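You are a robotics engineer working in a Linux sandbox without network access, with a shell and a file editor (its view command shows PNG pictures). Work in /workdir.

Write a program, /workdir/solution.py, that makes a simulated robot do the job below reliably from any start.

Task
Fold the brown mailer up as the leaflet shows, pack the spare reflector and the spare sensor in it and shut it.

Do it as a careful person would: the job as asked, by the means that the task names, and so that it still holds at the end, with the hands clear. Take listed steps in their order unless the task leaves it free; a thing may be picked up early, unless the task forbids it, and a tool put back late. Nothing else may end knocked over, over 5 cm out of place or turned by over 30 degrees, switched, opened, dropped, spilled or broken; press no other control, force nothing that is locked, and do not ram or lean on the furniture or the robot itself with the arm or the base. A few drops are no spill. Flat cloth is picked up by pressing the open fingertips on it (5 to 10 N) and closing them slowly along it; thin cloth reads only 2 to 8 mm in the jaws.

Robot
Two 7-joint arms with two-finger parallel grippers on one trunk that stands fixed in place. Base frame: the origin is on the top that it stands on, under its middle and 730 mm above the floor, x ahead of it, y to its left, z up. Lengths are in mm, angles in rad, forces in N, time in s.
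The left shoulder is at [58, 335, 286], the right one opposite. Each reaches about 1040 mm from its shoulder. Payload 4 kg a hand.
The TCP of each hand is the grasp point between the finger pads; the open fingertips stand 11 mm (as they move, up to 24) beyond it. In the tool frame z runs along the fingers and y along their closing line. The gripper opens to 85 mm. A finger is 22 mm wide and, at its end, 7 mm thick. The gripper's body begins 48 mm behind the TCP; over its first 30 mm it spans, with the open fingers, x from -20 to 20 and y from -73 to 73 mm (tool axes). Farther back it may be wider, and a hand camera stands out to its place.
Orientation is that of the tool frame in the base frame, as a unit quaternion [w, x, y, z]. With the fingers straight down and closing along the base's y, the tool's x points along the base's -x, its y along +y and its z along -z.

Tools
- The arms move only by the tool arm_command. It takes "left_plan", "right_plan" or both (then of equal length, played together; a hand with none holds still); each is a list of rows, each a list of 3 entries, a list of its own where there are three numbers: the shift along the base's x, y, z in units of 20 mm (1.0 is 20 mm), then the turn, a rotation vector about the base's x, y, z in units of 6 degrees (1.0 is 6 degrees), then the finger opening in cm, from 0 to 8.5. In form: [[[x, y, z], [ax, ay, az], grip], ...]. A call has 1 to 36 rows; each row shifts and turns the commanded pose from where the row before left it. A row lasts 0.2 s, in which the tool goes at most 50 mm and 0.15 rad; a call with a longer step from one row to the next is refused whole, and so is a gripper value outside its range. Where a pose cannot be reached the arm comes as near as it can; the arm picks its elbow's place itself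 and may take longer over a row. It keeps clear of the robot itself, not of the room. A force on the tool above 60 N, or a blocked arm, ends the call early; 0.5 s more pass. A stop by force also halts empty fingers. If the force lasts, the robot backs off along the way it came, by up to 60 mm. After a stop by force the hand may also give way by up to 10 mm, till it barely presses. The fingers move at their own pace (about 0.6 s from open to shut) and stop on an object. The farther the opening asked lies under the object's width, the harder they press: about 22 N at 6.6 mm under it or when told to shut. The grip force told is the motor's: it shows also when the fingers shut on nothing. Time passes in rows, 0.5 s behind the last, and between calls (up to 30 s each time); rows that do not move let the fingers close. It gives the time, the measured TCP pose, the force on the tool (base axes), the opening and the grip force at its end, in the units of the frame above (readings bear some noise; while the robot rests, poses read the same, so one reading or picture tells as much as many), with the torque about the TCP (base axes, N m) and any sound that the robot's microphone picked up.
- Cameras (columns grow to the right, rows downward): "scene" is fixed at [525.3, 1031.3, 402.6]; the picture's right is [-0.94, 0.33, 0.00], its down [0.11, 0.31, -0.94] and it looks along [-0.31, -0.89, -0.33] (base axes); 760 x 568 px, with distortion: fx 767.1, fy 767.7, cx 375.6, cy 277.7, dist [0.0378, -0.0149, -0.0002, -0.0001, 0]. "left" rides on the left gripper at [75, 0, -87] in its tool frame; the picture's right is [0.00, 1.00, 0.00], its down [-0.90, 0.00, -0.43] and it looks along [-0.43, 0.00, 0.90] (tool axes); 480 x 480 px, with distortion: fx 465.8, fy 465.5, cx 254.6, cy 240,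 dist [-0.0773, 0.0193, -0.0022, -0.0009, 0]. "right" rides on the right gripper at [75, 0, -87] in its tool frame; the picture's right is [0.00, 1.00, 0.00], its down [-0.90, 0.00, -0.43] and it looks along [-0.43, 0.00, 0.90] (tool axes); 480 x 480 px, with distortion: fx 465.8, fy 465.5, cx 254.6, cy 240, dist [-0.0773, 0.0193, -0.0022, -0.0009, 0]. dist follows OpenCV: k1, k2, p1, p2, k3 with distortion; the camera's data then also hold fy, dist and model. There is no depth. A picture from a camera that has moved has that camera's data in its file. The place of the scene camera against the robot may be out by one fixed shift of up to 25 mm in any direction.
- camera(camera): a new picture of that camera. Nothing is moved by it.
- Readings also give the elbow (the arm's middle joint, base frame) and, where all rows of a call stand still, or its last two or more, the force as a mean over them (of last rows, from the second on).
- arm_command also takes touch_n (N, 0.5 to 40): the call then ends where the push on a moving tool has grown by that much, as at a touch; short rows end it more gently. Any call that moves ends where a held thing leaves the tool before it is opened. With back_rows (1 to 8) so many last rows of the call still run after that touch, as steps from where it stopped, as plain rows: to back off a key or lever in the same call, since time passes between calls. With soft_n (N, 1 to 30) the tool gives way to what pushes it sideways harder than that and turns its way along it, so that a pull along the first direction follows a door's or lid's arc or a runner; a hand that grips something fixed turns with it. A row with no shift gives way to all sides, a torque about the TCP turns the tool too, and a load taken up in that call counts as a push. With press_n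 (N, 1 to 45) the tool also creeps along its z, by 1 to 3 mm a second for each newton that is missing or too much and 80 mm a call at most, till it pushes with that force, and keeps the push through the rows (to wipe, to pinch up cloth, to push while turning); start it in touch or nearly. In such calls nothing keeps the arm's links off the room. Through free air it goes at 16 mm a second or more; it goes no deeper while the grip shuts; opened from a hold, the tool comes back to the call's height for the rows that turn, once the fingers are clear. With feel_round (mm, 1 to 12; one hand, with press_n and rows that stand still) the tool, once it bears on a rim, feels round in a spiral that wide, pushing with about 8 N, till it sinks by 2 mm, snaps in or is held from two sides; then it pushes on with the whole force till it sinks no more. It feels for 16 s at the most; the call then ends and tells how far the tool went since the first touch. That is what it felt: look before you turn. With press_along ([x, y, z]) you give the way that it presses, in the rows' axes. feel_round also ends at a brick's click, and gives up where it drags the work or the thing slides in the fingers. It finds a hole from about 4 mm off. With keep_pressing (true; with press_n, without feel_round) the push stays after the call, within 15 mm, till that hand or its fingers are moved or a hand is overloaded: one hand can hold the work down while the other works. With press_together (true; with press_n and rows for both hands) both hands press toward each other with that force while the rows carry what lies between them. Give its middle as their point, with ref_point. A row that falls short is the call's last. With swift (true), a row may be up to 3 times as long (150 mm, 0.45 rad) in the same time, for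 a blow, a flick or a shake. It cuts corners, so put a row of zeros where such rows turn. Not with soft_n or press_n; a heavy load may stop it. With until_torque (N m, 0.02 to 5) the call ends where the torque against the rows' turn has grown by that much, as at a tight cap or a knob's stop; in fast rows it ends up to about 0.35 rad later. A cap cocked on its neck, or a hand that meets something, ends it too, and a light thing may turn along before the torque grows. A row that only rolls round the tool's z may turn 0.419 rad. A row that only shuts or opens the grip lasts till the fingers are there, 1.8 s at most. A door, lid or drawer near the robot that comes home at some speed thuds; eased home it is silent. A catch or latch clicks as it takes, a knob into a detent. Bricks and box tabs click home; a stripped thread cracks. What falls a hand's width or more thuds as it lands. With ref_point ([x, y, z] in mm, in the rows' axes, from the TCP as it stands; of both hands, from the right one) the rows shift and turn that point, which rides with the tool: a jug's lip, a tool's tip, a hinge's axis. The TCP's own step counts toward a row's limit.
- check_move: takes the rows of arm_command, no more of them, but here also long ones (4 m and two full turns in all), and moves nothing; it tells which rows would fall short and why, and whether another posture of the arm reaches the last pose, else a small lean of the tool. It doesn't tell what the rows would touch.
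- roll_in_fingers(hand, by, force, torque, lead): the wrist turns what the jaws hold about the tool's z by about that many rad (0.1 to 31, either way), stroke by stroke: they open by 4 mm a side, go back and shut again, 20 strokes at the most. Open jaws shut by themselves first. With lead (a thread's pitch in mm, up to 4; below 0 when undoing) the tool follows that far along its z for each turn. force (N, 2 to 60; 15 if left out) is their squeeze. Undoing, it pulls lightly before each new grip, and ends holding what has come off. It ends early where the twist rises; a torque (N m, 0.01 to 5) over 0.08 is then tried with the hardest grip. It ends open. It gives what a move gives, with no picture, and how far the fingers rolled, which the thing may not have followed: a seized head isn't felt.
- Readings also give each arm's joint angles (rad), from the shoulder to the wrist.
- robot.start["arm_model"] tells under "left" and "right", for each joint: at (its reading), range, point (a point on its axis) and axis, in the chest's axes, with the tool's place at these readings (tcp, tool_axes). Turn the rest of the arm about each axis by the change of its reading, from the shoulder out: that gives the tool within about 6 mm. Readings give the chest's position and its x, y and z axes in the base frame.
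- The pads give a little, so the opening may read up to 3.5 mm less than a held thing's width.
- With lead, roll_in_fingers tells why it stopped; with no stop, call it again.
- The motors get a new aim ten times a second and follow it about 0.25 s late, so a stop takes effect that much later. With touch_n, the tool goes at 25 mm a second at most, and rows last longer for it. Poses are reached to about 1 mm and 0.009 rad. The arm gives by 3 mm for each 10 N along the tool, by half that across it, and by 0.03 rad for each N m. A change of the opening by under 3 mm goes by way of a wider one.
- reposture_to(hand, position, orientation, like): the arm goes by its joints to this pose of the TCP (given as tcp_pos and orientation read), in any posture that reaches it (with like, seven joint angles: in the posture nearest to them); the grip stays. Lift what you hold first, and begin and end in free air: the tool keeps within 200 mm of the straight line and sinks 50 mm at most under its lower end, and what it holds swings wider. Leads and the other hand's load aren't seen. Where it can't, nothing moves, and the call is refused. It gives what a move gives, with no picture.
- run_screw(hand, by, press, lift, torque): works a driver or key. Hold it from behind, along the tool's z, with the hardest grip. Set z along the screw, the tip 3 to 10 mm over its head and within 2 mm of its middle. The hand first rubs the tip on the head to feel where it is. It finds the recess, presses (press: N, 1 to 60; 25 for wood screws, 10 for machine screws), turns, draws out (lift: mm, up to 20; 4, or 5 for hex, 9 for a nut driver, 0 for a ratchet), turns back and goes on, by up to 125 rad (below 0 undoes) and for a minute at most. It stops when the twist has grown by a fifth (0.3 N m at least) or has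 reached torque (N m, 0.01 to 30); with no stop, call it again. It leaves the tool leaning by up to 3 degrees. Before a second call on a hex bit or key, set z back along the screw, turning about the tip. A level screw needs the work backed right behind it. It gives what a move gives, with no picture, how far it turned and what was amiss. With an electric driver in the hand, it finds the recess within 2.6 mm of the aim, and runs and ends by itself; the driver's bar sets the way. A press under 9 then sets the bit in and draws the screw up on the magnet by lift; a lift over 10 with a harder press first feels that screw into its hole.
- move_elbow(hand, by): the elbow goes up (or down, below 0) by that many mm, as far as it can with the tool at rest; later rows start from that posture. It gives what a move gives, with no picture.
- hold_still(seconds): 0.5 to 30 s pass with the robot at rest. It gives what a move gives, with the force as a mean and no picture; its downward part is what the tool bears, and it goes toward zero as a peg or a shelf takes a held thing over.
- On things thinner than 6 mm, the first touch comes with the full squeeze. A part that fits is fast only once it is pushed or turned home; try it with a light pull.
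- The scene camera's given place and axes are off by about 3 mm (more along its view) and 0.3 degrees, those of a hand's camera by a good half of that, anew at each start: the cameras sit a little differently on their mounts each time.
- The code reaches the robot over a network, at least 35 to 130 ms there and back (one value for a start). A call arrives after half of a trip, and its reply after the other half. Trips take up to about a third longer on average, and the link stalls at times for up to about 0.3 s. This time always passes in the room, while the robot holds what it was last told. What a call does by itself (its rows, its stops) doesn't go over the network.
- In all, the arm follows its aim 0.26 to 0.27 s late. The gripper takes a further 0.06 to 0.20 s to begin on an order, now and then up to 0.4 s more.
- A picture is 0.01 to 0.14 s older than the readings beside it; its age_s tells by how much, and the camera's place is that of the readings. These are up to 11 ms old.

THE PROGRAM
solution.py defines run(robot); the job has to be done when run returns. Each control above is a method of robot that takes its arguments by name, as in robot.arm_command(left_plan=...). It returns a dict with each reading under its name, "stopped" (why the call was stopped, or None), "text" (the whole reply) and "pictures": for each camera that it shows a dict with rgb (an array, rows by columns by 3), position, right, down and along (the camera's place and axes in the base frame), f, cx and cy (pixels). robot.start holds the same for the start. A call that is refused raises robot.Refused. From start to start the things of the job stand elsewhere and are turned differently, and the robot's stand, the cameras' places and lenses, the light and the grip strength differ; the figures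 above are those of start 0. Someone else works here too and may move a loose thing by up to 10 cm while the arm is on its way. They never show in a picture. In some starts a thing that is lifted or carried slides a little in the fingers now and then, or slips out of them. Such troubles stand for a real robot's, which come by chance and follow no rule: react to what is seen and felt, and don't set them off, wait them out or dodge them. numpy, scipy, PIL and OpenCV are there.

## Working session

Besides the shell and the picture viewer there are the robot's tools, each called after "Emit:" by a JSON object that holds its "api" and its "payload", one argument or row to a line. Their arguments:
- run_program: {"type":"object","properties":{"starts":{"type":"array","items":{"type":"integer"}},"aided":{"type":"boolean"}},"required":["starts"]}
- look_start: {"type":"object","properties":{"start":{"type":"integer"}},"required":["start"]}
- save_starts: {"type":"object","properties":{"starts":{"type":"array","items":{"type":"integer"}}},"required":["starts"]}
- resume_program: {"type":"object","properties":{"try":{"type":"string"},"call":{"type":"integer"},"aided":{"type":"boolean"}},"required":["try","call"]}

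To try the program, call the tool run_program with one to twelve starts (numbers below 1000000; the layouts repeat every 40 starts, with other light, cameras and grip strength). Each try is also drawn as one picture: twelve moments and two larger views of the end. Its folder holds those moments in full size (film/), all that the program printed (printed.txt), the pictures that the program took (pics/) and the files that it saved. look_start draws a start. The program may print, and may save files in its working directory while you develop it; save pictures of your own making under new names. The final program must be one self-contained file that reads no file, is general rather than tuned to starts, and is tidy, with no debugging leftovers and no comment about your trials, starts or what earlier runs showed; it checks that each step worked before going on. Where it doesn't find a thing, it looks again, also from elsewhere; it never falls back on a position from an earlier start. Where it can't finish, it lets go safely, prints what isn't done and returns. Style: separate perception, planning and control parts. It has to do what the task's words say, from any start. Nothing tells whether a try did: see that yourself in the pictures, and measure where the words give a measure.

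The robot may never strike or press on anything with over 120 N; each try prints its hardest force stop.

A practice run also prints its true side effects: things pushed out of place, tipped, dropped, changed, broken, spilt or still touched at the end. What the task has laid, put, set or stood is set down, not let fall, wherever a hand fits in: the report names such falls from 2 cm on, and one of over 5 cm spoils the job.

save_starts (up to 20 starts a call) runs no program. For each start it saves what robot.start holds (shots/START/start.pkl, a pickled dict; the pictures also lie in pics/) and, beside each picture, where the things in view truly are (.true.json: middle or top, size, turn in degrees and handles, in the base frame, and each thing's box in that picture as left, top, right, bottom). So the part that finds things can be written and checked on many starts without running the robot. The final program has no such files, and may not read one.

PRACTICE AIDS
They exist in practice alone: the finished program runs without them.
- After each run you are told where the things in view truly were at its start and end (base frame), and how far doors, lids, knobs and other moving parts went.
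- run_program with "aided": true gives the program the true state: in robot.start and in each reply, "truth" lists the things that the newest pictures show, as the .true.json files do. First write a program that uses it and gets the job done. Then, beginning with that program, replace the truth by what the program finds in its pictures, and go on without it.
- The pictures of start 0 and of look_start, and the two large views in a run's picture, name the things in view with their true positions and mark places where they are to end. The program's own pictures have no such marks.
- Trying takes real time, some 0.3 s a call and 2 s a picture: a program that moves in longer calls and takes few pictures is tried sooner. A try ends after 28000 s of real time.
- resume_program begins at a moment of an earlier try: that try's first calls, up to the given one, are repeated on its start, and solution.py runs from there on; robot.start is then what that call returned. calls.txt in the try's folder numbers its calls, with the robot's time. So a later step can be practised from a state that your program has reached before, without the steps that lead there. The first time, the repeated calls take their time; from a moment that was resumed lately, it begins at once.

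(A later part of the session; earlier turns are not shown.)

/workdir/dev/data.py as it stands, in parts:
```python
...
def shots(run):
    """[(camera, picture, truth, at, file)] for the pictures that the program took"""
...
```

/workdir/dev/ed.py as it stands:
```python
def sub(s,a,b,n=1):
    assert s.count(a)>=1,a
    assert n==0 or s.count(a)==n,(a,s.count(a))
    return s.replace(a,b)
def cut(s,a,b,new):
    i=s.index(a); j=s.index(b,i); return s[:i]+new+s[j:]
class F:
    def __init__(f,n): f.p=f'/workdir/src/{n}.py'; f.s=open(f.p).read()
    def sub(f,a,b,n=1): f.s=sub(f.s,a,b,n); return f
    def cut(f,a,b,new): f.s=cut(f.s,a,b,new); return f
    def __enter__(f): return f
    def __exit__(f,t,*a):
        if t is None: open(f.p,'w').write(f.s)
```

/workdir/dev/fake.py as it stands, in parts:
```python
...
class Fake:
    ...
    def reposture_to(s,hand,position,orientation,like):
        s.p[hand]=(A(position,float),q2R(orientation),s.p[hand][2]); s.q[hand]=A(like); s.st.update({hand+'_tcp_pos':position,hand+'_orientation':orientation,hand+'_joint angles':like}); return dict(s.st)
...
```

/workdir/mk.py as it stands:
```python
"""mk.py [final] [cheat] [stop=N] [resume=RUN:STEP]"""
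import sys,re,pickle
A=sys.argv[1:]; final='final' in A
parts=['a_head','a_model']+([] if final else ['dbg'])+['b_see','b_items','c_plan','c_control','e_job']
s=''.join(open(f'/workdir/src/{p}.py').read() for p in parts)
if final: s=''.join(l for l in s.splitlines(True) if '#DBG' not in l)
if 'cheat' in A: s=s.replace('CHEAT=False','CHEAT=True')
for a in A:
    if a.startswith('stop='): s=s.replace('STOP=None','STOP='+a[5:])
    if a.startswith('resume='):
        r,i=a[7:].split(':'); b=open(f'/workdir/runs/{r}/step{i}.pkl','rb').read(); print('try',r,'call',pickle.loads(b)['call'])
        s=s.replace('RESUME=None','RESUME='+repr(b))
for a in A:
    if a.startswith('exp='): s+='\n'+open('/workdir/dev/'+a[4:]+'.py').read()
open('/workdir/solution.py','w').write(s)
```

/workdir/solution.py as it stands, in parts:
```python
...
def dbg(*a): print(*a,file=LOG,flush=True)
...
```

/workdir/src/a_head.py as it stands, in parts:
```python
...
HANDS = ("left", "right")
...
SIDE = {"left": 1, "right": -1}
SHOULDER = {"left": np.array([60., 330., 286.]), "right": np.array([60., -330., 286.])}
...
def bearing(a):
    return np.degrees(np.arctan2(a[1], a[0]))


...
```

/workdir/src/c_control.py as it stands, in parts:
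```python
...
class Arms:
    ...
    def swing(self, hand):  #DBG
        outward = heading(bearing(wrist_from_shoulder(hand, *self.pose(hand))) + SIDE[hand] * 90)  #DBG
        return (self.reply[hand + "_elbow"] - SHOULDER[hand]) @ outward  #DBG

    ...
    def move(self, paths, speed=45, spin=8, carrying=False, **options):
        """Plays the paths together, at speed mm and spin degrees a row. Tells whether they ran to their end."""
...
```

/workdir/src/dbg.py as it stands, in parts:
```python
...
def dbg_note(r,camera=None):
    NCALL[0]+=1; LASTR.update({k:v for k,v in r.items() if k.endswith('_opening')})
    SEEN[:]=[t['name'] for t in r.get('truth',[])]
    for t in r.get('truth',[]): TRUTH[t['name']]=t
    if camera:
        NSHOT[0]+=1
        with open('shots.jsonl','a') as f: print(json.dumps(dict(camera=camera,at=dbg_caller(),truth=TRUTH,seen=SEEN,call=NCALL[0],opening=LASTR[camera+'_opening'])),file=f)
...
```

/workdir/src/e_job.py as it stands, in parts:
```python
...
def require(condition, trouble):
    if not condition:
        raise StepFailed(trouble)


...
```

Emit:
{"api": "resume_program", "payload": {
  "try": "071_start9",
  "call": 270,
  "aided": true
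}}

```text
start 9: the program ran to its end; ended at 710 s after 4 calls; force stops 0; side effects: mailer left side is still touched; mailer left inner is still touched; picture: runs/072_start9/film.png
truly, at the start (base frame, mm): brown mailer middle [130.0, -121.0, 2.0], turned -91.0 degrees; spare reflector middle [82.0, -558.0, 9.0], turned 98.0 degrees; brown mailer inside top [134.0, -121.0, 3.0], turned -91.0 degrees; spare sensor middle [257.0, 226.0, 11.0], turned 43.0 degrees; leaflet middle [473.0, 209.0, 133.0], turned -82.0 degrees; brown mailer tuck flap middle [417.0, -125.0, 2.0], turned to -0.0 degrees (shut 90.0, open 0.0); brown mailer left lid wing middle [327.0, -3.0, 2.0], turned to 0.0 degrees (shut 90.0, open 0.0); brown mailer lid middle [324.0, -123.0, 2.0], turned to -0.0 degrees (shut 90.0, open 0.0); rusty roller middle [165.0, -934.0, 28.0], turned -90.0 degrees; brown mailer left back ear middle [228.0, 13.0, 2.0], turned to 0.0 degrees (shut 90.0, open 0.0); brown mailer right lid wing middle [324.0, -244.0, 2.0], turned to 0.0 degrees (shut 90.0, open 0.0); roller cradle middle [165.0, -970.0, 10.0], turned -90.0 degrees
truly, at the end (base frame, mm): brown mailer middle [280.0, -151.0, 2.0], turned 91.0 degrees; spare reflector middle [82.0, -558.0, 9.0], turned 98.0 degrees; spare sensor middle [257.0, 226.0, 11.0], turned 43.0 degrees; brown mailer left outer wall middle [281.0, -259.0, 33.0], turned to 89.7 degrees (shut 90.0, open 0.0); brown mailer left inner wall middle [281.0, -253.0, 33.0], turned to 86.1 degrees (shut 90.0, open 0.0); brown mailer left wall top middle [281.0, -256.0, 64.0], turned to 94.4 degrees (shut 90.0, open 0.0); brown mailer left front ear middle [320.0, -255.0, 34.0], turned to 89.6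 degrees (shut 90.0, open 0.0); brown mailer left lid wing middle [204.0, -272.0, 131.0], turned to 0.2 degrees (shut 90.0, open 0.0); brown mailer back wall middle [211.0, -151.0, 33.0], turned to 85.3 degrees (shut 90.0, open 0.0); brown mailer front wall middle [349.0, -150.0, 33.0], turned to 85.6 degrees (shut 90.0, open 0.0); brown mailer lid middle [203.0, -151.0, 129.0], turned to -0.1 degrees (shut 90.0, open 0.0); brown mailer right wall top middle [279.0, -45.0, 64.0], turned to 93.9 degrees (shut 90.0, open 0.0); brown mailer right outer wall middle [279.0, -42.0, 33.0], turned to 89.5 degrees (shut 90.0, open 0.0); brown mailer tuck flap middle [195.0, -151.0, 221.0], turned to -0.0 degrees (shut 90.0, open 0.0); leaflet middle [473.0, 209.0, 133.0], turned -82.0 degrees; brown mailer right lid wing middle [202.0, -31.0, 131.0], turned to 0.3 degrees (shut 90.0, open 0.0)
truly, parts that move: brown mailer tuck flap turns from 90 (shut) to 0 (open) degrees: -0 at the start, -0 to -0 on the way, -0 at the end; brown mailer left lid wing turns from 90 (shut) to 0 (open) degrees: 0 at the start, 0 to 0.3 on the way, 0.2 at the end; brown mailer lid turns from 90 (shut) to 0 (open) degrees: -0 at the start, -0.2 to 0.1 on the way, -0.1 at the end; brown mailer left back ear turns from 90 (shut) to 0 (open) degrees: 0 at the start, 0 to 172 on the way, 89.6 at the end; brown mailer right lid wing turns from 90 (shut) to 0 (open) degrees: 0 at the start, 0 to 0.5 on the way, 0.3 at the end; brown mailer right back ear turns from 90 (shut) to 0 (open) degrees: 0 at the start, 0 to 172 on the way, 89.5 at the end; brown mailer back wall turns from 90 (shut) to 0 (open) degrees: -0 at the start, -0.2 to 87.9 on the way, 85.3 at the end; brown mailer right outer wall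 turns from 90 (shut) to 0 (open) degrees: 0 at the start, -0.1 to 90.6 on the way, 89.5 at the end
start
  697.3
  ('left', array([ 374.6, -186.7,   97.3]), [226.7, 16.5, 509.7], 'sw -51', [1.103, 1.002, 0.412, 0.983, -0.508, 1.381, -0.689])
  ('right', array([ 362.3, -394.7,   37.5]), [339.3, -234.2, 582.9], 'sw -142', [0.358, 0.775, 0.777, 2.063, -0.586, 0.852, 0.796])
  None
raised
  699.4
  ('left', array([ 374.4, -186.5,   96.8]), [226.7, 16.5, 509.7], 'sw -51', [1.101, 1.004, 0.412, 0.983, -0.508, 1.381, -0.689])
  ('right', array([ 362.5, -394.3,   37.5]), [318.7, -344.6, 618.1], 'sw -29', [-0.044, 0.658, 0.178, 2.046, -0.087, 0.719, 0.269])
  None
clock: 699.4
left_tcp_pos: [374.4, -186.5, 96.8]
left_orientation: [-0.001, 0.994, -0.006, -0.106]
left_contact_force: [0.1, 0.3, -0.3]
left_wrist_torque: [0.0, -0.03, -0.01]
left_opening: 0.0
left_finger_force: 22.9
left_joint angles: [1.101, 1.004, 0.412, 0.983, -0.508, 1.381, -0.689]
left_elbow: 
raised
  700.4
  ('left', array([ 374.5, -186.6,   96.7]), [226.7, 16.5, 509.7], 'sw -51', [1.101, 1.004, 0.412, 0.983, -0.508, 1.381, -0.689])
  ('right', array([ 362.6, -394.4,   37.5]), [318.7, -344.6, 618.1], 'sw -29', [-0.045, 0.658, 0.176, 2.046, -0.087, 0.719, 0.271])
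  None
clock: 700.4
left_tcp_pos: [374.5, -186.6, 96.7]
left_orientation: [-0.001, 0.994, -0.006, -0.106]
left_contact_force: [0.0, -0.2, 0.1]
left_wrist_torque: [0.0, 0.03, -0.02]
left_opening: 0.0
left_finger_force: 23.1
left_joint angles: [1.101, 1.004, 0.412, 0.983, -0.508, 1.381, -0.689]
left_elbow: [
stand by
  704.8
  ('left', array([350.6, 178.1, 298. ]), [83.2, 305.7, 707.4], 'sw -11', [1.002, 0.066, 0.567, 1.833, -0.04, 1.257, -0.421])
  ('right', array([ 362.6, -394.3,   37.5]), [318.7, -344.6, 618.1], 'sw -29', [-0.045, 0.658, 0.176, 2.046, -0.087, 0.719, 0.271])
  None
slid
  709.7
  ('left', array([350.6, 178.1, 298. ]), [83.2, 305.7, 707.4], 'sw -11', [1.002, 0.065, 0.567, 1.833, -0.04, 1.257, -0.421])
  ('right', array([ 264.2, -255.9,   37.7]), [274.2, -266.7, 644.2], 'sw -8', [0.307, 0.562, 0.08, 2.349, -0.218, 0.508, -0.021])
  None
```

```bash
cd /workdir && python3 - <<'E'
import sys; sys.path.insert(0,'dev')
from ed import F
with F('a_head') as f:
    f.sub('from contextlib import suppress\n','import re\nfrom contextlib import suppress\n')
with F('c_control') as f:
    f.sub('''    HOME = [1.05, 0.2, 1.03, 1.65, -0.17, 1.39, 0.0]
''','''    HOME = [0.79, 0.2, 1.03, 1.65, -0.17, 1.39, 0.0]
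''')
    f.sub('''    def move(self, paths, speed=45, spin=8, carrying=False, **options):
        """Plays the paths together, at speed mm and spin degrees a row. Tells whether they ran to their end."""''',
'''    def move(self, paths, speed=45, spin=8, carrying=False, make_way=True, **options):
        """Plays the paths together, at speed mm and spin degrees a row. Tells whether they ran to their end.
        It goes on where card has left the fingers, and once where the arms are in each other's way."""''')
    f.sub('''        if stopped and "left the tool" in stopped and not carrying:
            row = first + int(stopped.split("row ")[1].split()[0].strip(":")) - 1
            rest = owner[min(row, len(owner) - 1)]
            return self.move({hand: filled[hand][rest:] for hand in paths}, speed, spin, **options)
        return not stopped and not short
''','''        released = not carrying and re.search(r"row (\\d+).*left the tool", stopped or "")
        crowded = make_way and not stopped and re.search(r"row (\\d+): the arm would meet the other", self.reply["text"])
        if crowded:
            self.raise_elbows()
        if released or crowded:
            rest = owner[min(first + int((released or crowded)[1]), len(owner)) - 1]
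            return self.move({hand: filled[hand][rest:] for hand in paths}, speed, spin, carrying,
                             make_way and not crowded, **options)
        return not stopped and not short

    def raise_elbows(self):
        for hand in HANDS:
            with suppress(self.robot.Refused):
                self.reply = self.robot.move_elbow(hand=hand, by=300)
                dbg_note(self.reply); dbg("ELBOW", hand, "sw%.0f" % self.swing(hand))  #DBG
''')
    f.sub('''        with suppress(self.robot.Refused):
            self.reply = self.robot.reposture_to(hand=hand, position=self.homes[hand], orientation=[0, 1, 0, 0],
                                                 like=self.HOME)''','''        inward = -SIDE[hand] * np.radians(bearing(self.homes[hand] - SHOULDER[hand]))
        with suppress(self.robot.Refused):
            self.reply = self.robot.reposture_to(hand=hand, position=self.homes[hand], orientation=[0, 1, 0, 0],
                                                 like=[float(self.HOME[0] + inward), *self.HOME[1:]])''')
with F('e_job') as f:
    f.sub('require(pressure > 12, "the pinning','require(pressure > 5, "the pinning')
    f.sub('min(22, 1 + 10 * force / pressure)','min(26, 1 + 10 * force / pressure)')
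E
grep -h "left the tool" runs/069_*/log.txt | head -3 | cut -c1-260; grep -h "left the tool" runs/0[5-7]*/log.txt | sed 's/.*stopped/stopped/' | sed 's/[0-9]\+/N/g' | sort | uniq -c
python3 mk.py && python3 dev/dry.py 9 14 2>&1 | cut -c1-160 | tail -32; rm -f step*.pkl
```

```text
#151 seat_wall:1581 l 259,89,47 e1,0,6 g44 sw-110 | rO=88 rT=88 rI=54 stopped in row 3 (left hand): the held thing left the tool; the commanded pose is now the measured one
#156 seat_wall:1581 l 258,102,34 g15 sw-107 | x=278 rT=78 rI=101 stopped in row 1 (left hand): the held thing left the tool; the commanded pose is now the measured one
#182 seat_wall:1581 r 248,-102,34 g22 | lT=72 lI=102 stopped in row 2 (right hand): the held thing left the tool; the commanded pose is now the measured one
     45 stopped in row N (left hand): the held thing left the tool; the commanded pose is now the measured one
     43 stopped in row N (right hand): the held thing left the tool; the commanded pose is now the measured one
go_home 1179 !! 89 {'left j6': (1.97)} {'left': ([410.7, -90. , 330. ])}
close_second_side 1757 !! 143 {'left j6': (1.95)} {'left': ([ 451. , -128.9,  250. ])}
   carry: card-easel 170 62
stand_by 1369 !! 182 {'right j6': (1.98)} {'right': ([ 350., -610.,  300.])}
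crease_tuck 1775 !! 190 {'right j6': (1.97), 'left j6': (1.96)} {'left': ([405., -10., 390.]), 'right': ([ 405., -290.,  390.])}
stand_by 1369 !! 193 {'right j6': (2.02)} {'right': ([ 350., -610.,  300.])}
   carry: card-easel 62 62
   carry: card-easel 98 62
leave_wing 1824 !! 210 {'left j6': (2.04)} {'left': ([261.5, -63.5, 106.4])}
leave_wing 1825 !! 211 {'left j6': (1.97)} {'left': ([302.5,  30. , 165. ])}
shut_lid 1852 !! 229 {'hh': 19} {'right': ([ 226.7, -160. ,  100.7])}
shut_lid 1853 !! 230 {'hh': 17} {'right': ([ 226.7, -160. ,   83.7])}
shut_lid 1854 !! 231 {'hh': 18} {'left': ([128.4, -30. , 189.7]), 'right': ([ 226.7, -290. ,  183.7])}
Done: the mailer is folded, packed and shut.
calls 235 time 643.4000000000001
start 14
{'flat': (280, 0), 'rising': (380, 0), 'wings': (280, 0), 'tuck': (280, 0), 'shut': (280, 0)}
fold_front_wall 1608 !! 25 {'hh': 29} {'left': ([317.8,  37.1,  61.1])}
fold_front_wall 1611 !! 26 {'hh': 28} {'left': ([303.3,  37.1,  27.4])}
fold_front_wall 1612 !! 27 {'hh': 28} {'left': ([380. ,  35. ,  76.2])}
fold_front_wall 1614 !! 28 {'hh': 29} {'left': ([365., 150., 250.]), 'right': ([ 365., -150.,  250.])}
crease_side 1632 !! 40 {'hh': 9} {'left': ([192.2,  59.2,  33.9])}
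crease_side 1633 !! 41 {'hh': 10} {'left': ([192.2, 140.5,  72.4])}
crease_side 1632 !! 60 {'hh': 10} {'right': ([192.2, -59.2,  33.9])}
crease_side 1633 !! 61 {'hh': 11} {'right': ([ 192.2, -140.5,   72.4])}
leave_wing 1824 !! 190 {'right j6': (2.0)} {'right': ([364. , -96.5, 106.4])}
leave_wing 1824 !! 195 {'left j6': (1.96)} {'left': ([364. ,  96.5, 106.4])}
shut_lid 1852 !! 209 {'hh': 19} {'left': ([329.2,   0. , 100.7])}
shut_lid 1853 !! 210 {'hh': 17} {'left': ([329.2,   0. ,  83.7])}
shut_lid 1854 !! 211 {'hh': 18} {'left': ([329.2, 130. , 183.7]), 'right': ([ 230.9, -130. ,  189.7])}
Done: the mailer is folded, packed and shut.
calls 215 time 554.4
```

Emit:
{"api": "run_program", "payload": {
  "starts": [9,49,43,14,20,1],
  "aided": true
}}

```text
start 9: the program ran to its end; ended at 812 s after 305 calls; force stops 0; side effects: none; picture: runs/073_start9/film.png
truly, at the start (base frame, mm): brown mailer middle [130.0, -121.0, 2.0], turned -91.0 degrees; spare reflector middle [82.0, -558.0, 9.0], turned 98.0 degrees; brown mailer inside top [134.0, -121.0, 3.0], turned -91.0 degrees; spare sensor middle [257.0, 226.0, 11.0], turned 43.0 degrees; leaflet middle [473.0, 209.0, 133.0], turned -82.0 degrees; brown mailer tuck flap middle [417.0, -125.0, 2.0], turned to -0.0 degrees (shut 90.0, open 0.0); brown mailer left lid wing middle [327.0, -3.0, 2.0], turned to 0.0 degrees (shut 90.0, open 0.0); brown mailer lid middle [324.0, -123.0, 2.0], turned to -0.0 degrees (shut 90.0, open 0.0); rusty roller middle [165.0, -934.0, 28.0], turned -90.0 degrees; brown mailer left back ear middle [228.0, 13.0, 2.0], turned to 0.0 degrees (shut 90.0, open 0.0); brown mailer right lid wing middle [324.0, -244.0, 2.0], turned to 0.0 degrees (shut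 90.0, open 0.0); roller cradle middle [165.0, -970.0, 10.0], turned -90.0 degrees
truly, at the end (base frame, mm): brown mailer middle [190.0, -160.0, 2.0], turned 90.0 degrees; brown mailer left wall top middle [191.0, -265.0, 65.0], turned to 90.6 degrees (shut 90.0, open 0.0); brown mailer right wall top middle [190.0, -54.0, 65.0], turned to 85.6 degrees (shut 90.0, open 0.0); brown mailer left front ear middle [231.0, -265.0, 34.0], turned to 89.5 degrees (shut 90.0, open 0.0); brown mailer right front ear middle [229.0, -54.0, 34.0], turned to 89.5 degrees (shut 90.0, open 0.0); brown mailer left outer wall middle [191.0, -268.0, 33.0], turned to 89.5 degrees (shut 90.0, open 0.0); brown mailer right outer wall middle [190.0, -51.0, 33.0], turned to 89.5 degrees (shut 90.0, open 0.0); brown mailer left lid wing middle [186.0, -257.0, 38.0], turned to 89.0 degrees (shut 90.0, open 0.0); brown mailer left inner wall middle [191.0, -261.0, 33.0], turned to 88.7 degrees (shut 90.0, open 0.0); brown mailer right lid wing middle [185.0, -62.0, 38.0], turned to 89.0 degrees (shut 90.0, open 0.0); brown mailer right inner wall middle [190.0, -58.0, 34.0], turned to 93.7 degrees (shut 90.0, open 0.0); brown mailer lid middle [185.0, -160.0, 62.0], turned to 95.7 degrees (shut 90.0, open 0.0); brown mailer front wall middle [260.0, -159.0, 33.0], turned to 85.1 degrees (shut 90.0, open 0.0); brown mailer tuck flap middle [252.0, -159.0, 32.0], turned to 83.3 degrees (shut 90.0, open 0.0); brown mailer back wall middle [122.0, -160.0, 33.0], turned to 86.3 degrees (shut 90.0, open 0.0); leaflet middle [473.0, 211.0, 133.0], turned -82.0 degrees
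truly, parts that move: brown mailer tuck flap turns from 90 (shut) to 0 (open) degrees: -0 at the start, -0 to 111.6 on the way, 83.3 at the end; brown mailer left lid wing turns from 90 (shut) to 0 (open) degrees: 0 at the start, 0 to 95.1 on the way, 89 at the end; brown mailer lid turns from 90 (shut) to 0 (open) degrees: -0 at the start, -23.3 to 95.7 on the way, 95.7 at the end; brown mailer left back ear turns from 90 (shut) to 0 (open) degrees: 0 at the start, 0 to 172 on the way, 89.5 at the end; brown mailer right lid wing turns from 90 (shut) to 0 (open) degrees: 0 at the start, -0.3 to 96.5 on the way, 89 at the end; brown mailer right back ear turns from 90 (shut) to 0 (open) degrees: 0 at the start, 0 to 172 on the way, 89.6 at the end; brown mailer back wall turns from 90 (shut) to 0 (open) degrees: -0 at the start, -0.1 to 90.5 on the way, 86.3 at the end; brown mailer right outer wall turns from 90 (shut) to 0 (open) degrees: 0 at the start, 0 to 90.5 on the way, 89.5 at the end
Done: the mailer is folded, packed and shut.

start 49: the program ran to its end; ended at 840 s after 323 calls; force stops 0; side effects: none; picture: runs/073_start49/film.png
truly, at the start (base frame, mm): brown mailer middle [130.0, -121.0, 2.0], turned -91.0 degrees; spare reflector middle [82.0, -558.0, 9.0], turned 98.0 degrees; brown mailer inside top [134.0, -121.0, 3.0], turned -91.0 degrees; spare sensor middle [257.0, 226.0, 11.0], turned 43.0 degrees; rusty roller middle [165.0, -934.0, 28.0], turned -90.0 degrees; roller cradle middle [165.0, -970.0, 10.0], turned -90.0 degrees; rusty roller middle [165.0, -1006.0, 28.0], turned -90.0 degrees; leaflet middle [473.0, 209.0, 133.0], turned -82.0 degrees; brown mailer tuck flap middle [417.0, -125.0, 2.0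], turned to -0.0 degrees (shut 90.0, open 0.0); brown mailer left lid wing middle [327.0, -3.0, 2.0], turned to 0.0 degrees (shut 90.0, open 0.0); brown mailer lid middle [324.0, -123.0, 2.0], turned to -0.0 degrees (shut 90.0, open 0.0); brown mailer left back ear middle [228.0, 13.0, 2.0], turned to 0.0 degrees (shut 90.0, open 0.0); brown mailer right lid wing middle [324.0, -244.0, 2.0], turned to 0.0 degrees (shut 90.0, open 0.0)
truly, at the end (base frame, mm): brown mailer middle [189.0, -164.0, 2.0], turned 90.0 degrees; brown mailer right wall top middle [190.0, -59.0, 65.0], turned to 85.9 degrees (shut 90.0, open 0.0); brown mailer left wall top middle [189.0, -269.0, 64.0], turned to 91.6 degrees (shut 90.0, open 0.0); brown mailer right front ear middle [229.0, -59.0, 34.0], turned to 89.5 degrees (shut 90.0, open 0.0); brown mailer left front ear middle [228.0, -269.0, 34.0], turned to 89.5 degrees (shut 90.0, open 0.0); brown mailer right outer wall middle [190.0, -55.0, 33.0], turned to 89.5 degrees (shut 90.0, open 0.0); brown mailer left outer wall middle [189.0, -272.0, 33.0], turned to 89.5 degrees (shut 90.0, open 0.0); brown mailer right lid wing middle [184.0, -66.0, 38.0], turned to 89.0 degrees (shut 90.0, open 0.0); brown mailer right inner wall middle [190.0, -62.0, 34.0], turned to 93.5 degrees (shut 90.0, open 0.0); brown mailer left lid wing middle [183.0, -261.0, 38.0], turned to 89.0 degrees (shut 90.0, open 0.0); brown mailer left inner wall middle [189.0, -265.0, 33.0], turned to 87.8 degrees (shut 90.0, open 0.0); brown mailer lid middle [183.0, -164.0, 62.0], turned to 96.5 degrees (shut 90.0, open 0.0); brown mailer front wall middle [258.0, -164.0, 33.0], turned to 85.7 degrees (shut 90.0, open 0.0); brown mailer tuck flap middle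 [250.0, -164.0, 32.0], turned to 82.4 degrees (shut 90.0, open 0.0); brown mailer back wall middle [120.0, -164.0, 33.0], turned to 85.6 degrees (shut 90.0, open 0.0); leaflet middle [473.0, 209.0, 133.0], turned -82.0 degrees
truly, parts that move: brown mailer tuck flap turns from 90 (shut) to 0 (open) degrees: -0 at the start, -0 to 111.9 on the way, 82.4 at the end; brown mailer left lid wing turns from 90 (shut) to 0 (open) degrees: 0 at the start, -0.2 to 96.4 on the way, 89 at the end; brown mailer lid turns from 90 (shut) to 0 (open) degrees: -0 at the start, -24.5 to 96.5 on the way, 96.5 at the end; brown mailer left back ear turns from 90 (shut) to 0 (open) degrees: 0 at the start, 0 to 172 on the way, 89.5 at the end; brown mailer right lid wing turns from 90 (shut) to 0 (open) degrees: 0 at the start, 0 to 94.3 on the way, 89 at the end; brown mailer right back ear turns from 90 (shut) to 0 (open) degrees: 0 at the start, 0 to 172 on the way, 89.5 at the end; brown mailer back wall turns from 90 (shut) to 0 (open) degrees: -0 at the start, -0.5 to 87.7 on the way, 85.6 at the end; brown mailer right outer wall turns from 90 (shut) to 0 (open) degrees: 0 at the start, -0.1 to 90.4 on the way, 89.5 at the end
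crease side: the inner wall did not rise
Done: the mailer is folded, packed and shut.

start 43: the program ran to its end; ended at 815 s after 307 calls; force stops 0; side effects: none; picture: runs/073_start43/film.png
truly, at the start (base frame, mm): brown mailer middle [177.0, 94.0, 2.0], turned -115.0 degrees; spare reflector middle [163.0, -202.0, 9.0], turned -124.0 degrees; brown mailer inside top [180.0, 93.0, 3.0], turned -115.0 degrees; spare sensor middle [313.0, 364.0, 11.0], turned -155.0 degrees; leaflet middle [496.0, 413.0, 133.0], turned -88.0 degrees; brown mailer lid middle [352.0, 11.0, 2.0], turned to -0.0 degrees (shut 90.0, open 0.0); brown mailer tuck flap middle [436.0, -29.0, 2.0], turned to -0.0 degrees (shut 90.0, open 0.0); brown mailer left lid wing middle [405.0, 119.0, 2.0], turned to 0.0 degrees (shut 90.0, open 0.0); brown mailer back wall middle [265.0, 52.0, 2.0], turned to -0.0 degrees (shut 90.0, open 0.0); brown mailer right lid wing middle [302.0, -98.0, 2.0], turned to 0.0 degrees (shut 90.0, open 0.0); brown mailer left back ear middle [322.0, 175.0, 2.0], turned to 0.0 degrees (shut 90.0, open 0.0); brown mailer right back ear middle [206.0, -69.0, 2.0], turned to 0.0 degrees (shut 90.0, open 0.0); brown mailer left outer wall middle [237.0, 221.0, 2.0], turned to 0.0 degrees (shut 90.0, open 0.0); brown mailer right outer wall middle [117.0, -32.0, 2.0], turned to 0.0 degrees (shut 90.0, open 0.0); brown mailer left wall top middle [252.0, 252.0, 2.0], turned to 0.0 degrees (shut 90.0, open 0.0); brown mailer right wall top middle [102.0, -63.0, 2.0], turned to 0.0 degrees (shut 90.0, open 0.0)
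truly, at the end (base frame, mm): brown mailer middle [191.0, -162.0, 2.0], turned 91.0 degrees; brown mailer left wall top middle [192.0, -267.0, 64.0], turned to 91.9 degrees (shut 90.0, open 0.0); brown mailer right wall top middle [189.0, -56.0, 64.0], turned to 91.4 degrees (shut 90.0, open 0.0); brown mailer right front ear middle [228.0, -56.0, 34.0], turned to 89.5 degrees (shut 90.0, open 0.0); brown mailer left front ear middle [231.0, -266.0, 34.0], turned to 89.5 degrees (shut 90.0, open 0.0); brown mailer left outer wall middle [192.0, -270.0, 33.0], turned to 89.5 degrees (shut 90.0, open 0.0); brown mailer right outer wall middle [189.0, -53.0, 33.0], turned to 89.5 degrees (shut 90.0, open 0.0); brown mailer left lid wing middle [189.0, -259.0, 39.0], turned to 89.0 degrees (shut 90.0, open 0.0); brown mailer right lid wing middle [186.0, -64.0, 39.0], turned to 89.0 degrees (shut 90.0, open 0.0); brown mailer left inner wall middle [192.0, -263.0, 33.0], turned to 87.5 degrees (shut 90.0, open 0.0); brown mailer right inner wall middle [189.0, -60.0, 33.0], turned to 88.0 degrees (shut 90.0, open 0.0); brown mailer lid middle [186.0, -162.0, 62.0], turned to 94.5 degrees (shut 90.0, open 0.0); brown mailer front wall middle [259.0, -161.0, 33.0], turned to 85.8 degrees (shut 90.0, open 0.0); brown mailer tuck flap middle [253.0, -161.0, 32.0], turned to 84.6 degrees (shut 90.0, open 0.0); brown mailer back wall middle [123.0, -163.0, 33.0], turned to 87.5 degrees (shut 90.0, open 0.0)
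truly, parts that move: brown mailer lid turns from 90 (shut) to 0 (open) degrees: -0 at the start, -24.5 to 94.6 on the way, 94.5 at the end; brown mailer tuck flap turns from 90 (shut) to 0 (open) degrees: -0 at the start, -0 to 112.2 on the way, 84.6 at the end; brown mailer left lid wing turns from 90 (shut) to 0 (open) degrees: 0 at the start, -0.2 to 95.1 on the way, 89 at the end; brown mailer back wall turns from 90 (shut) to 0 (open) degrees: -0 at the start, -0.1 to 90.3 on the way, 87.5 at the end; brown mailer right lid wing turns from 90 (shut) to 0 (open) degrees: 0 at the start, -0.1 to 95.8 on the way, 89 at the end; brown mailer left back ear turns from 90 (shut) to 0 (open) degrees: 0 at the start, 0 to 172 on the way, 89.6 at the end; brown mailer right back ear turns from 90 (shut) to 0 (open) degrees: 0 at the start, 0 to 172 on the way, 89.6 at the end; brown mailer left outer wall turns from 90 (shut) to 0 (open) degrees: 0 at the start, -0.1 to 90.4 on the way, 89.5 at the end
Done: the mailer is folded, packed and shut.

start 14: the program ran to its end; ended at 664 s after 260 calls; force stops 0; side effects: none; picture: runs/073_start14/film.png
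truly, at the start (base frame, mm): brown mailer middle [279.0, 33.0, 2.0], turned 102.0 degrees; spare reflector middle [207.0, 354.0, 9.0], turned 82.0 degrees; brown mailer inside top [275.0, 32.0, 3.0], turned 102.0 degrees; spare sensor middle [159.0, -261.0, 11.0], turned 146.0 degrees; brown mailer left front ear middle [401.0, -79.0, 2.0], turned to -0.0 degrees (shut 90.0, open 0.0); brown mailer right front ear middle [346.0, 185.0, 2.0], turned to -0.0 degrees (shut 90.0, open 0.0); brown mailer left wall top middle [315.0, -138.0, 2.0], turned to 0.0 degrees (shut 90.0, open 0.0); brown mailer left outer wall middle [307.0, -104.0, 2.0], turned to 0.0 degrees (shut 90.0, open 0.0); brown mailer left inner wall middle [321.0, -172.0, 2.0], turned to 0.0 degrees (shut 90.0, open 0.0); brown mailer front wall middle [375.0, 53.0, 2.0], turned to 0.0 degrees (shut 90.0, open 0.0); brown mailer right outer wall middle [251.0, 170.0, 2.0], turned to 0.0 degrees (shut 90.0, open 0.0); brown mailer right wall top middle [244.0, 204.0, 2.0], turned to 0.0 degrees (shut 90.0, open 0.0); brown mailer right inner wall middle [237.0, 238.0, 2.0], turned to 0.0 degrees (shut 90.0, open 0.0); brown mailer left back ear middle [212.0, -118.0, 2.0], turned to 0.0 degrees (shut 90.0, open 0.0); brown mailer right back ear middle [157.0, 146.0, 2.0], turned to 0.0 degrees (shut 90.0, open 0.0); brown mailer back wall middle [183.0, 13.0, 2.0], turned to -0.0 degrees (shut 90.0, open 0.0)
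truly, at the end (base frame, mm): brown mailer middle [283.0, -3.0, 2.0], turned 89.0 degrees; brown mailer left wall top middle [282.0, -109.0, 65.0], turned to 90.3 degrees (shut 90.0, open 0.0); brown mailer right wall top middle [285.0, 102.0, 64.0], turned to 91.3 degrees (shut 90.0, open 0.0); brown mailer left front ear middle [321.0, -109.0, 34.0], turned to 89.5 degrees (shut 90.0, open 0.0); brown mailer right front ear middle [323.0, 101.0, 34.0], turned to 89.5 degrees (shut 90.0, open 0.0); brown mailer left outer wall middle [282.0, -112.0, 33.0], turned to 89.5 degrees (shut 90.0, open 0.0); brown mailer right outer wall middle [285.0, 105.0, 33.0], turned to 89.5 degrees (shut 90.0, open 0.0); brown mailer left lid wing middle [278.0, -101.0, 39.0], turned to 89.0 degrees (shut 90.0, open 0.0); brown mailer right lid wing middle [280.0, 94.0, 39.0], turned to 89.0 degrees (shut 90.0, open 0.0); brown mailer left inner wall middle [282.0, -105.0, 33.0], turned to 89.1 degrees (shut 90.0, open 0.0); brown mailer right inner wall middle [285.0, 98.0, 33.0], turned to 88.1 degrees (shut 90.0, open 0.0); brown mailer lid middle [278.0, -3.0, 62.0], turned to 95.4 degrees (shut 90.0, open 0.0); brown mailer front wall middle [352.0, -4.0, 33.0], turned to 86.3 degrees (shut 90.0, open 0.0); brown mailer tuck flap middle [345.0, -4.0, 32.0], turned to 83.6 degrees (shut 90.0, open 0.0); brown mailer back wall middle [215.0, -3.0, 33.0], turned to 86.6 degrees (shut 90.0, open 0.0)
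truly, parts that move: brown mailer left front ear turns from 90 (shut) to 0 (open) degrees: -0 at the start, -78.9 to 167.8 on the way, 89.5 at the end; brown mailer right front ear turns from 90 (shut) to 0 (open) degrees: -0 at the start, -78.9 to 168.6 on the way, 89.5 at the end; brown mailer left wall top turns from 90 (shut) to 0 (open) degrees: 0 at the start, 0 to 93.3 on the way, 90.3 at the end; brown mailer left outer wall turns from 90 (shut) to 0 (open) degrees: 0 at the start, -0.1 to 90.4 on the way, 89.5 at the end; brown mailer left inner wall turns from 90 (shut) to 0 (open) degrees: 0 at the start, 0 to 110.3 on the way, 89.1 at the end; brown mailer front wall turns from 90 (shut) to 0 (open) degrees: 0 at the start, 0 to 161.9 on the way, 86.3 at the end; brown mailer right outer wall turns from 90 (shut) to 0 (open) degrees: 0 at the start, -0.1 to 90.4 on the way, 89.5 at the end; brown mailer right wall top turns from 90 (shut) to 0 (open) degrees: 0 at the start, 0 to 97.5 on the way, 91.3 at the end
Done: the mailer is folded, packed and shut.

start 20: the program ran to its end; ended at 677 s after 269 calls; force stops 0; side effects: none; picture: runs/073_start20/film.png
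truly, at the start (base frame, mm): brown mailer middle [222.0, -104.0, 2.0], turned 62.0 degrees; spare reflector middle [242.0, 184.0, 9.0], turned -63.0 degrees; brown mailer inside top [219.0, -103.0, 3.0], turned 62.0 degrees; spare sensor middle [252.0, -596.0, 11.0], turned -68.0 degrees; lid middle [280.0, -860.0, 22.0], turned -90.0 degrees; brown mailer right front ear middle [371.0, -31.0, 2.0], turned to -0.0 degrees (shut 90.0, open 0.0); brown mailer front wall middle [308.0, -151.0, 2.0], turned to 0.0 degrees (shut 90.0, open 0.0); penetrating oil can middle [280.0, -860.0, -51.0], turned -90.0 degrees; dustpan middle [420.0, -950.0, 399.0], turned -90.0 degrees; brown mailer right wall top middle [305.0, 50.0, 2.0], turned to 0.0 degrees (shut 90.0, open 0.0); brown mailer right outer wall middle [289.0, 19.0, 2.0], turned to 0.0 degrees (shut 90.0, open 0.0); brown mailer right inner wall middle [321.0, 80.0, 2.0], turned to 0.0 degrees (shut 90.0, open 0.0); leaflet middle [-145.0, -459.0, 133.0], turned 97.0 degrees
truly, at the end (base frame, mm): brown mailer middle [285.0, 1.0, 2.0], turned 91.0 degrees; brown mailer right wall top middle [284.0, 106.0, 64.0], turned to 92.5 degrees (shut 90.0, open 0.0); brown mailer left wall top middle [287.0, -104.0, 64.0], turned to 91.4 degrees (shut 90.0, open 0.0); brown mailer right front ear middle [323.0, 107.0, 34.0], turned to 89.6 degrees (shut 90.0, open 0.0); brown mailer left front ear middle [325.0, -104.0, 34.0], turned to 89.6 degrees (shut 90.0, open 0.0); brown mailer right outer wall middle [284.0, 110.0, 33.0], turned to 89.5 degrees (shut 90.0, open 0.0); brown mailer right lid wing middle [280.0, 99.0, 39.0], turned to 89.0 degrees (shut 90.0, open 0.0); brown mailer left outer wall middle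 [287.0, -107.0, 33.0], turned to 89.5 degrees (shut 90.0, open 0.0); brown mailer right inner wall middle [284.0, 103.0, 33.0], turned to 86.9 degrees (shut 90.0, open 0.0); brown mailer left lid wing middle [282.0, -96.0, 39.0], turned to 89.0 degrees (shut 90.0, open 0.0); brown mailer left inner wall middle [287.0, -100.0, 33.0], turned to 87.9 degrees (shut 90.0, open 0.0); brown mailer lid middle [280.0, 1.0, 62.0], turned to 95.4 degrees (shut 90.0, open 0.0); brown mailer front wall middle [354.0, 2.0, 33.0], turned to 86.4 degrees (shut 90.0, open 0.0); brown mailer tuck flap middle [347.0, 2.0, 32.0], turned to 83.6 degrees (shut 90.0, open 0.0); brown mailer back wall middle [217.0, 0.0, 33.0], turned to 86.6 degrees (shut 90.0, open 0.0)
truly, parts that move: brown mailer right front ear turns from 90 (shut) to 0 (open) degrees: -0 at the start, -78.9 to 170.4 on the way, 89.6 at the end; brown mailer front wall turns from 90 (shut) to 0 (open) degrees: 0 at the start, 0 to 161.7 on the way, 86.4 at the end; brown mailer right wall top turns from 90 (shut) to 0 (open) degrees: 0 at the start, 0 to 96.2 on the way, 92.5 at the end; brown mailer right outer wall turns from 90 (shut) to 0 (open) degrees: 0 at the start, -0.1 to 90.4 on the way, 89.5 at the end; brown mailer right inner wall turns from 90 (shut) to 0 (open) degrees: 0 at the start, 0 to 110.4 on the way, 86.9 at the end; brown mailer left front ear turns from 90 (shut) to 0 (open) degrees: -0 at the start, -78.9 to 166.2 on the way, 89.6 at the end; brown mailer left outer wall turns from 90 (shut) to 0 (open) degrees: 0 at the start, -0.1 to 90.4 on the way, 89.5 at the end; brown mailer left wall top turns from 90 (shut) to 0 (open) degrees: 0 at the start, 0 to 94.2 on the way, 91.4 at the end
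Done: the mailer is folded, packed and shut.

start 1: the program ran to its end; ended at 797 s after 316 calls; force stops 0; side effects: none; picture: runs/073_start1/film.png
truly, at the start (base frame, mm): brown mailer middle [258.0, -129.0, 2.0], turned 106.0 degrees; spare reflector middle [48.0, 200.0, 9.0], turned -154.0 degrees; brown mailer inside top [254.0, -130.0, 3.0], turned 106.0 degrees; spare sensor middle [272.0, -446.0, 11.0], turned -43.0 degrees; brown mailer front wall middle [352.0, -103.0, 2.0], turned to 0.0 degrees (shut 90.0, open 0.0); brown mailer right front ear middle [315.0, 27.0, 2.0], turned to -0.0 degrees (shut 90.0, open 0.0); brown mailer left front ear middle [388.0, -233.0, 2.0], turned to -0.0 degrees (shut 90.0, open 0.0); brown mailer left inner wall middle [314.0, -330.0, 2.0], turned to 0.0 degrees (shut 90.0, open 0.0); brown mailer left wall top middle [305.0, -297.0, 2.0], turned to 0.0 degrees (shut 90.0, open 0.0); dustpan middle [420.0, -950.0, 399.0], turned -90.0 degrees; brown mailer left outer wall middle [296.0, -264.0, 2.0], turned to 0.0 degrees (shut 90.0, open 0.0); lid middle [280.0, -860.0, 22.0], turned -90.0 degrees; brown mailer right outer wall middle [220.0, 6.0, 2.0], turned to 0.0 degrees (shut 90.0, open 0.0)
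truly, at the end (base frame, mm): brown mailer middle [283.0, -2.0, 2.0], turned 89.0 degrees; brown mailer right wall top middle [284.0, 103.0, 64.0], turned to 92.5 degrees (shut 90.0, open 0.0); brown mailer left wall top middle [281.0, -107.0, 64.0], turned to 91.5 degrees (shut 90.0, open 0.0); brown mailer right front ear middle [322.0, 103.0, 33.0], turned to 89.6 degrees (shut 90.0, open 0.0); brown mailer left front ear middle [320.0, -107.0, 33.0], turned to 89.6 degrees (shut 90.0, open 0.0); brown mailer right outer wall middle [284.0, 107.0, 33.0], turned to 89.5 degrees (shut 90.0, open 0.0); brown mailer left outer wall middle [281.0, -110.0, 33.0], turned to 89.5 degrees (shut 90.0, open 0.0); brown mailer right lid wing middle [280.0, 96.0, 39.0], turned to 89.0 degrees (shut 90.0, open 0.0); brown mailer left lid wing middle [277.0, -99.0, 39.0], turned to 89.0 degrees (shut 90.0, open 0.0); brown mailer right inner wall middle [284.0, 100.0, 33.0], turned to 86.9 degrees (shut 90.0, open 0.0); brown mailer left inner wall middle [281.0, -103.0, 33.0], turned to 87.9 degrees (shut 90.0, open 0.0); brown mailer lid middle [278.0, -2.0, 62.0], turned to 94.9 degrees (shut 90.0, open 0.0); brown mailer front wall middle [351.0, -3.0, 33.0], turned to 87.0 degrees (shut 90.0, open 0.0); brown mailer tuck flap middle [344.0, -3.0, 32.0], turned to 84.2 degrees (shut 90.0, open 0.0); brown mailer back wall middle [215.0, -1.0, 33.0], turned to 87.1 degrees (shut 90.0, open 0.0)
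truly, parts that move: brown mailer front wall turns from 90 (shut) to 0 (open) degrees: 0 at the start, 0 to 161.9 on the way, 87 at the end; brown mailer right front ear turns from 90 (shut) to 0 (open) degrees: -0 at the start, -78.9 to 171.6 on the way, 89.6 at the end; brown mailer left front ear turns from 90 (shut) to 0 (open) degrees: -0 at the start, -78.9 to 166.6 on the way, 89.6 at the end; brown mailer left inner wall turns from 90 (shut) to 0 (open) degrees: 0 at the start, 0 to 109.5 on the way, 87.9 at the end; brown mailer left wall top turns from 90 (shut) to 0 (open) degrees: 0 at the start, 0 to 93.9 on the way, 91.5 at the end; brown mailer left outer wall turns from 90 (shut) to 0 (open) degrees: 0 at the start, -0.1 to 90.4 on the way, 89.5 at the end; brown mailer right outer wall turns from 90 (shut) to 0 (open) degrees: 0 at the start, -0.1 to 90.4 on the way, 89.5 at the end; brown mailer left back ear turns from 90 (shut) to 0 (open) degrees: 0 at the start, 0 to 172 on the way, 89.6 at the end
pack: the fingers missed the sensor
pack: the sensor slipped out of the fingers
pack: the fingers touched something above the sensor
Done: the mailer is folded, packed and shut.
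```

```bash
cd /workdir && cp -r src keep/src_073 && cp solution.py keep/solution_073.py
python3 - <<'E'
import json
for r in ('073_start9','073_start49','073_start43'):
    last=None
    for l in open(f'/workdir/runs/{r}/shots.jsonl'):
        s=json.loads(l); t=s['truth'].get('leaflet')
        if t and (t['centre'],t['yaw'])!=last: last=(t['centre'],t['yaw']); print(r,s['call'],s['at'],last)
E
sed -n '/STEP 9/,/STEP 11/p' runs/073_start1/log.txt | sed 's/ EL[-0-9,]*//g' | cut -c1-170; grep -n "ELBOW\|FAILED\|reach" runs/073_start{9,49,43,14,20}/log.txt | grep -v "every row" | cut -c1-200
```

```text
073_start9 5 views_from:1324 ([473.0, 209.0, 133.0], -82.0)
073_start49 5 views_from:1324 ([473.0, 209.0, 133.0], -82.0)
073_start43 5 views_from:1324 ([496.0, 413.0, 133.0], -88.0)
STEP 9 packing the reflector call=195 clock=517
#196 stand_by:1369 l 349,320,299 g85 | 
check right every row is in reach
grasp reflector right 180 10 0 0 0 [271.9 -34.2 112.4]
#198 go_home:1179 r 358,-153,331 g85 | 
REPOSTURE right [ 360.1 -249.8  330. ] sw6 None
#200 approach:1412 r 324,-545,94 g77 sw-90 | 
ITEM#201 approach:1419 reflector [ 337. -544.] 0 [0.91, 0.87] err [-2.  0.] 0 z9.0 t0
#202 transfer:1436 r 327,-544,61 g77 sw-87 | 
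#203 transfer:1437 r 334,-544,26 g77 sw-78 | 
#204 transfer:1438 r 334,-544,26 g52 sw-78 | 
#206 transfer:1444 r 272,-35,113 g52 | 
#207 transfer:1446 r 272,-34,29 e0,0,6 g52 | stopped in row 23 (right hand): the force on the tool changed by as much as was asked; the commanded pose now lies on the row
#208 transfer:1454 r 284,-34,148 g61 | 
ITEM#209 transfer:1460 reflector [266.3 -33.1] -1 [0.97, 0.9, 1.0] err [-0.7  0.9] 0 z12.0 t0
STEP 10 packing the sensor call=209 clock=560
check right every row is in reach
grasp sensor right 180 10 0 0 0 [273.2  35.2 114. ]
#211 approach:1412 r 284,-445,96 g67 sw-59 | 
ITEM#212 approach:1419 sensor [ 268.5 -442.3] 137 [0.72, 0.77] err [ 1.3 -0.7] 0 z11.0 t0
#213 transfer:1436 r 275,-449,62 g67 sw-58 | 
#214 transfer:1437 r 269,-444,27 g67 sw-50 | 
#215 transfer:1438 r 270,-445,27 g33 sw-50 | 
#216 let_go:1287 r 276,-449,86 g67 sw-55 | 
#217 hands_off:1300 r 276,-450,199 g67 | 
#218 views_from:1322 r 348,-393,330 g85 | 
ITEM#219 find:1363 sensor [ 339.4 -467.2] 135 [0.54] err [-0.  -0.8] 0 z11.0 t0
FAILED pack the fingers missed the sensor
#220 attempt:1309 l 396,135,389 g85 sw-45 r 391,-146,389 g85 | 
SEEN#222 attempt:1309 mis=0.000 274.7,-2.1,89.3 Lid=-1
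#223 stand_by:1369 l 350,319,301 g85 | 
check right every row is in reach
grasp sensor right 180 10 0 0 0 [273.1  35.3 114. ]
#225 approach:1412 r 348,-478,95 g67 sw-65 | 
ITEM#226 approach:1419 sensor [ 340.1 -467.9] 134 [0.74, 0.77] err [ 0.7 -1.5] -1 z11.0 t0
#227 transfer:1436 r 347,-475,62 g67 sw-66 | 
#228 transfer:1437 r 342,-470,26 g67 sw-65 | 
#229 transfer:1438 r 343,-470,28 g42 sw-65 | 
#230 transfer:1444 r 284,-54,114 e11,-89,1 g34 | stopped in row 22 (right hand): the held thing left the tool; the commanded pose is now the measured one heard: thud
#231 hands_off:1300 r 285,-57,200 g34 | 
#232 views_from:1322 r 365,-7,330 e0,-3,0 g85 | 
ITEM#233 find:1363 sensor [ 284.5 -173.3] -1 [0.54] err [-0.   0.6] 0 z11.0 t0
FAILED pack the sensor slipped out of the fingers
#234 attempt:1309 l 396,136,390 g85 r 393,-144,390 g85 | 
SEEN#236 attempt:1309 mis=0.000 274.7,-2.2,89.2 Lid=-1
#237 stand_by:1369 l 350,320,300 g85 | 
check right every row is in reach
grasp sensor right 0 12 -12 0 -17.0 [ 268.4 -320.    62.2]
#239 approach:1412 r 302,-196,96 g85 | 
ITEM#240 approach:1419 sensor [ 285.5 -174.3] -1 [0.72, 0.79] err [ 1.  -0.4] 0 z11.0 t0
#241 transfer:1436 r 296,-195,61 g85 | 
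#242 transfer:1437 r 291,-193,33 e2,-1,6 g85 | stopped in row 8 (right hand): the force on the tool changed by as much as was asked; the commanded pose now lies on the ro
#243 hands_off:1300 r 290,-194,201 g85 | 
#244 views_from:1322 r 365,-124,330 g85 | 
ITEM#245 find:1363 sensor [ 284.3 -174.8] -2 [0.51] err [ 0.8 -0.1] 0 z11.0 t0
FAILED pack the fingers touched something above the sensor
#246 attempt:1309 l 398,136,389 g85 r 392,-144,390 g85 | 
SEEN#248 attempt:1309 mis=0.000 274.6,-2.8,89.3 Lid=-2
#249 stand_by:1369 l 350,321,301 g85 | 
check right every row is in reach
grasp sensor right 0 6 -12 0 -17.0 [ 277.9 -319.5   61.5]
#251 approach:1412 r 293,-195,97 g85 | 
ITEM#252 approach:1419 sensor [ 284.3 -174.8] -2 [0.75, 0.78] err [ 0.8 -0.1] 0 z11.0 t0
#253 transfer:1436 r 290,-194,63 g85 | 
#254 transfer:1437 r 285,-193,27 g85 | 
#255 transfer:1438 r 285,-192,27 g42 | 
#256 transfer:1444 r 278,-319,62 g42 | 
#257 transfer:1446 r 278,-319,27 e0,0,3 g42 | stopped in row 10 (right hand): the force on the tool changed by as much as was asked; the commanded pose now lies on the ro
#258 transfer:1454 r 285,-319,147 g51 | 
ITEM#259 transfer:1460 sensor [ 269.4 -319.5] 0 [0.68, 0.78, 0.99] err [ 0.9 -0.5] 0 z11.0 t0
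check right every row is in reach
grasp sensor right 0 10 0 0 0 [273.   34.7 114. ]
#261 approach:1412 r 284,-319,95 g67 | 
ITEM#262 approach:1419 sensor [ 269.4 -319.5] 0 [0.67, 0.77] err [ 0.9 -0.5] 0 z11.0 t0
#263 transfer:1436 r 278,-320,62 g67 | 
#264 transfer:1437 r 272,-320,28 g67 | 
#265 transfer:1438 r 272,-320,28 g42 | 
#266 transfer:1444 r 273,35,114 g42 | 
#267 transfer:1446 r 273,34,31 e0,0,7 g42 | stopped in row 23 (right hand): the force on the tool changed by as much as was asked; the commanded pose now lies on the row'
#268 transfer:1454 r 285,34,149 g51 | 
ITEM#269 transfer:1460 sensor [268.4  34.8] -1 [0.79, 0.7, 0.99] err [-1.1  0.6] 0 z14.0 t0
STEP 11 the tuck flap call=269 clock=686
runs/073_start9/log.txt:260:#266 crease_tuck:1798 l 314,-45,351 e-91,-35,-39 g35 sw-79 r 349,-607,368 e-56,-317,-22 g40 sw-187 |  right hand out of reach, approached as far as the arm can: row 5 (row 
runs/073_start49/log.txt:110:FAILED crease_side the inner wall did not rise
runs/073_start43/log.txt:75:#75 fetch_blank:1591 l 308,-128,116 e-32,-98,-44 g85 |  left hand out of reach, approached as far as the arm can: row 4 (row 4: the arm would meet the other arm; short by 4
runs/073_start43/log.txt:76:ELBOW left sw-41
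runs/073_start43/log.txt:77:ELBOW right sw-10
runs/073_start43/log.txt:78:#78 fetch_blank:1591 l 307,-128,148 e-33,-98,-12 g85 |  left hand out of reach, approached as far as the arm can: row 1 (row 1: the arm would meet the other arm; short by 1
runs/073_start43/log.txt:79:#79 go_home:1179 l 306,-128,147 e0,0,-183 g85 |  left hand out of reach, approached as far as the arm can: row 1 (row 1: the arm would meet the other arm; short by 37.0 mm 
runs/073_start43/log.txt:80:ELBOW left sw-38
runs/073_start43/log.txt:81:ELBOW right sw-9
runs/073_start43/log.txt:82:#82 go_home:1179 l 306,-128,147 e0,0,-183 g85 |  left hand out of reach, approached as far as the arm can: row 1 (row 1: the arm would meet the other arm; short by 37.0 mm 
```

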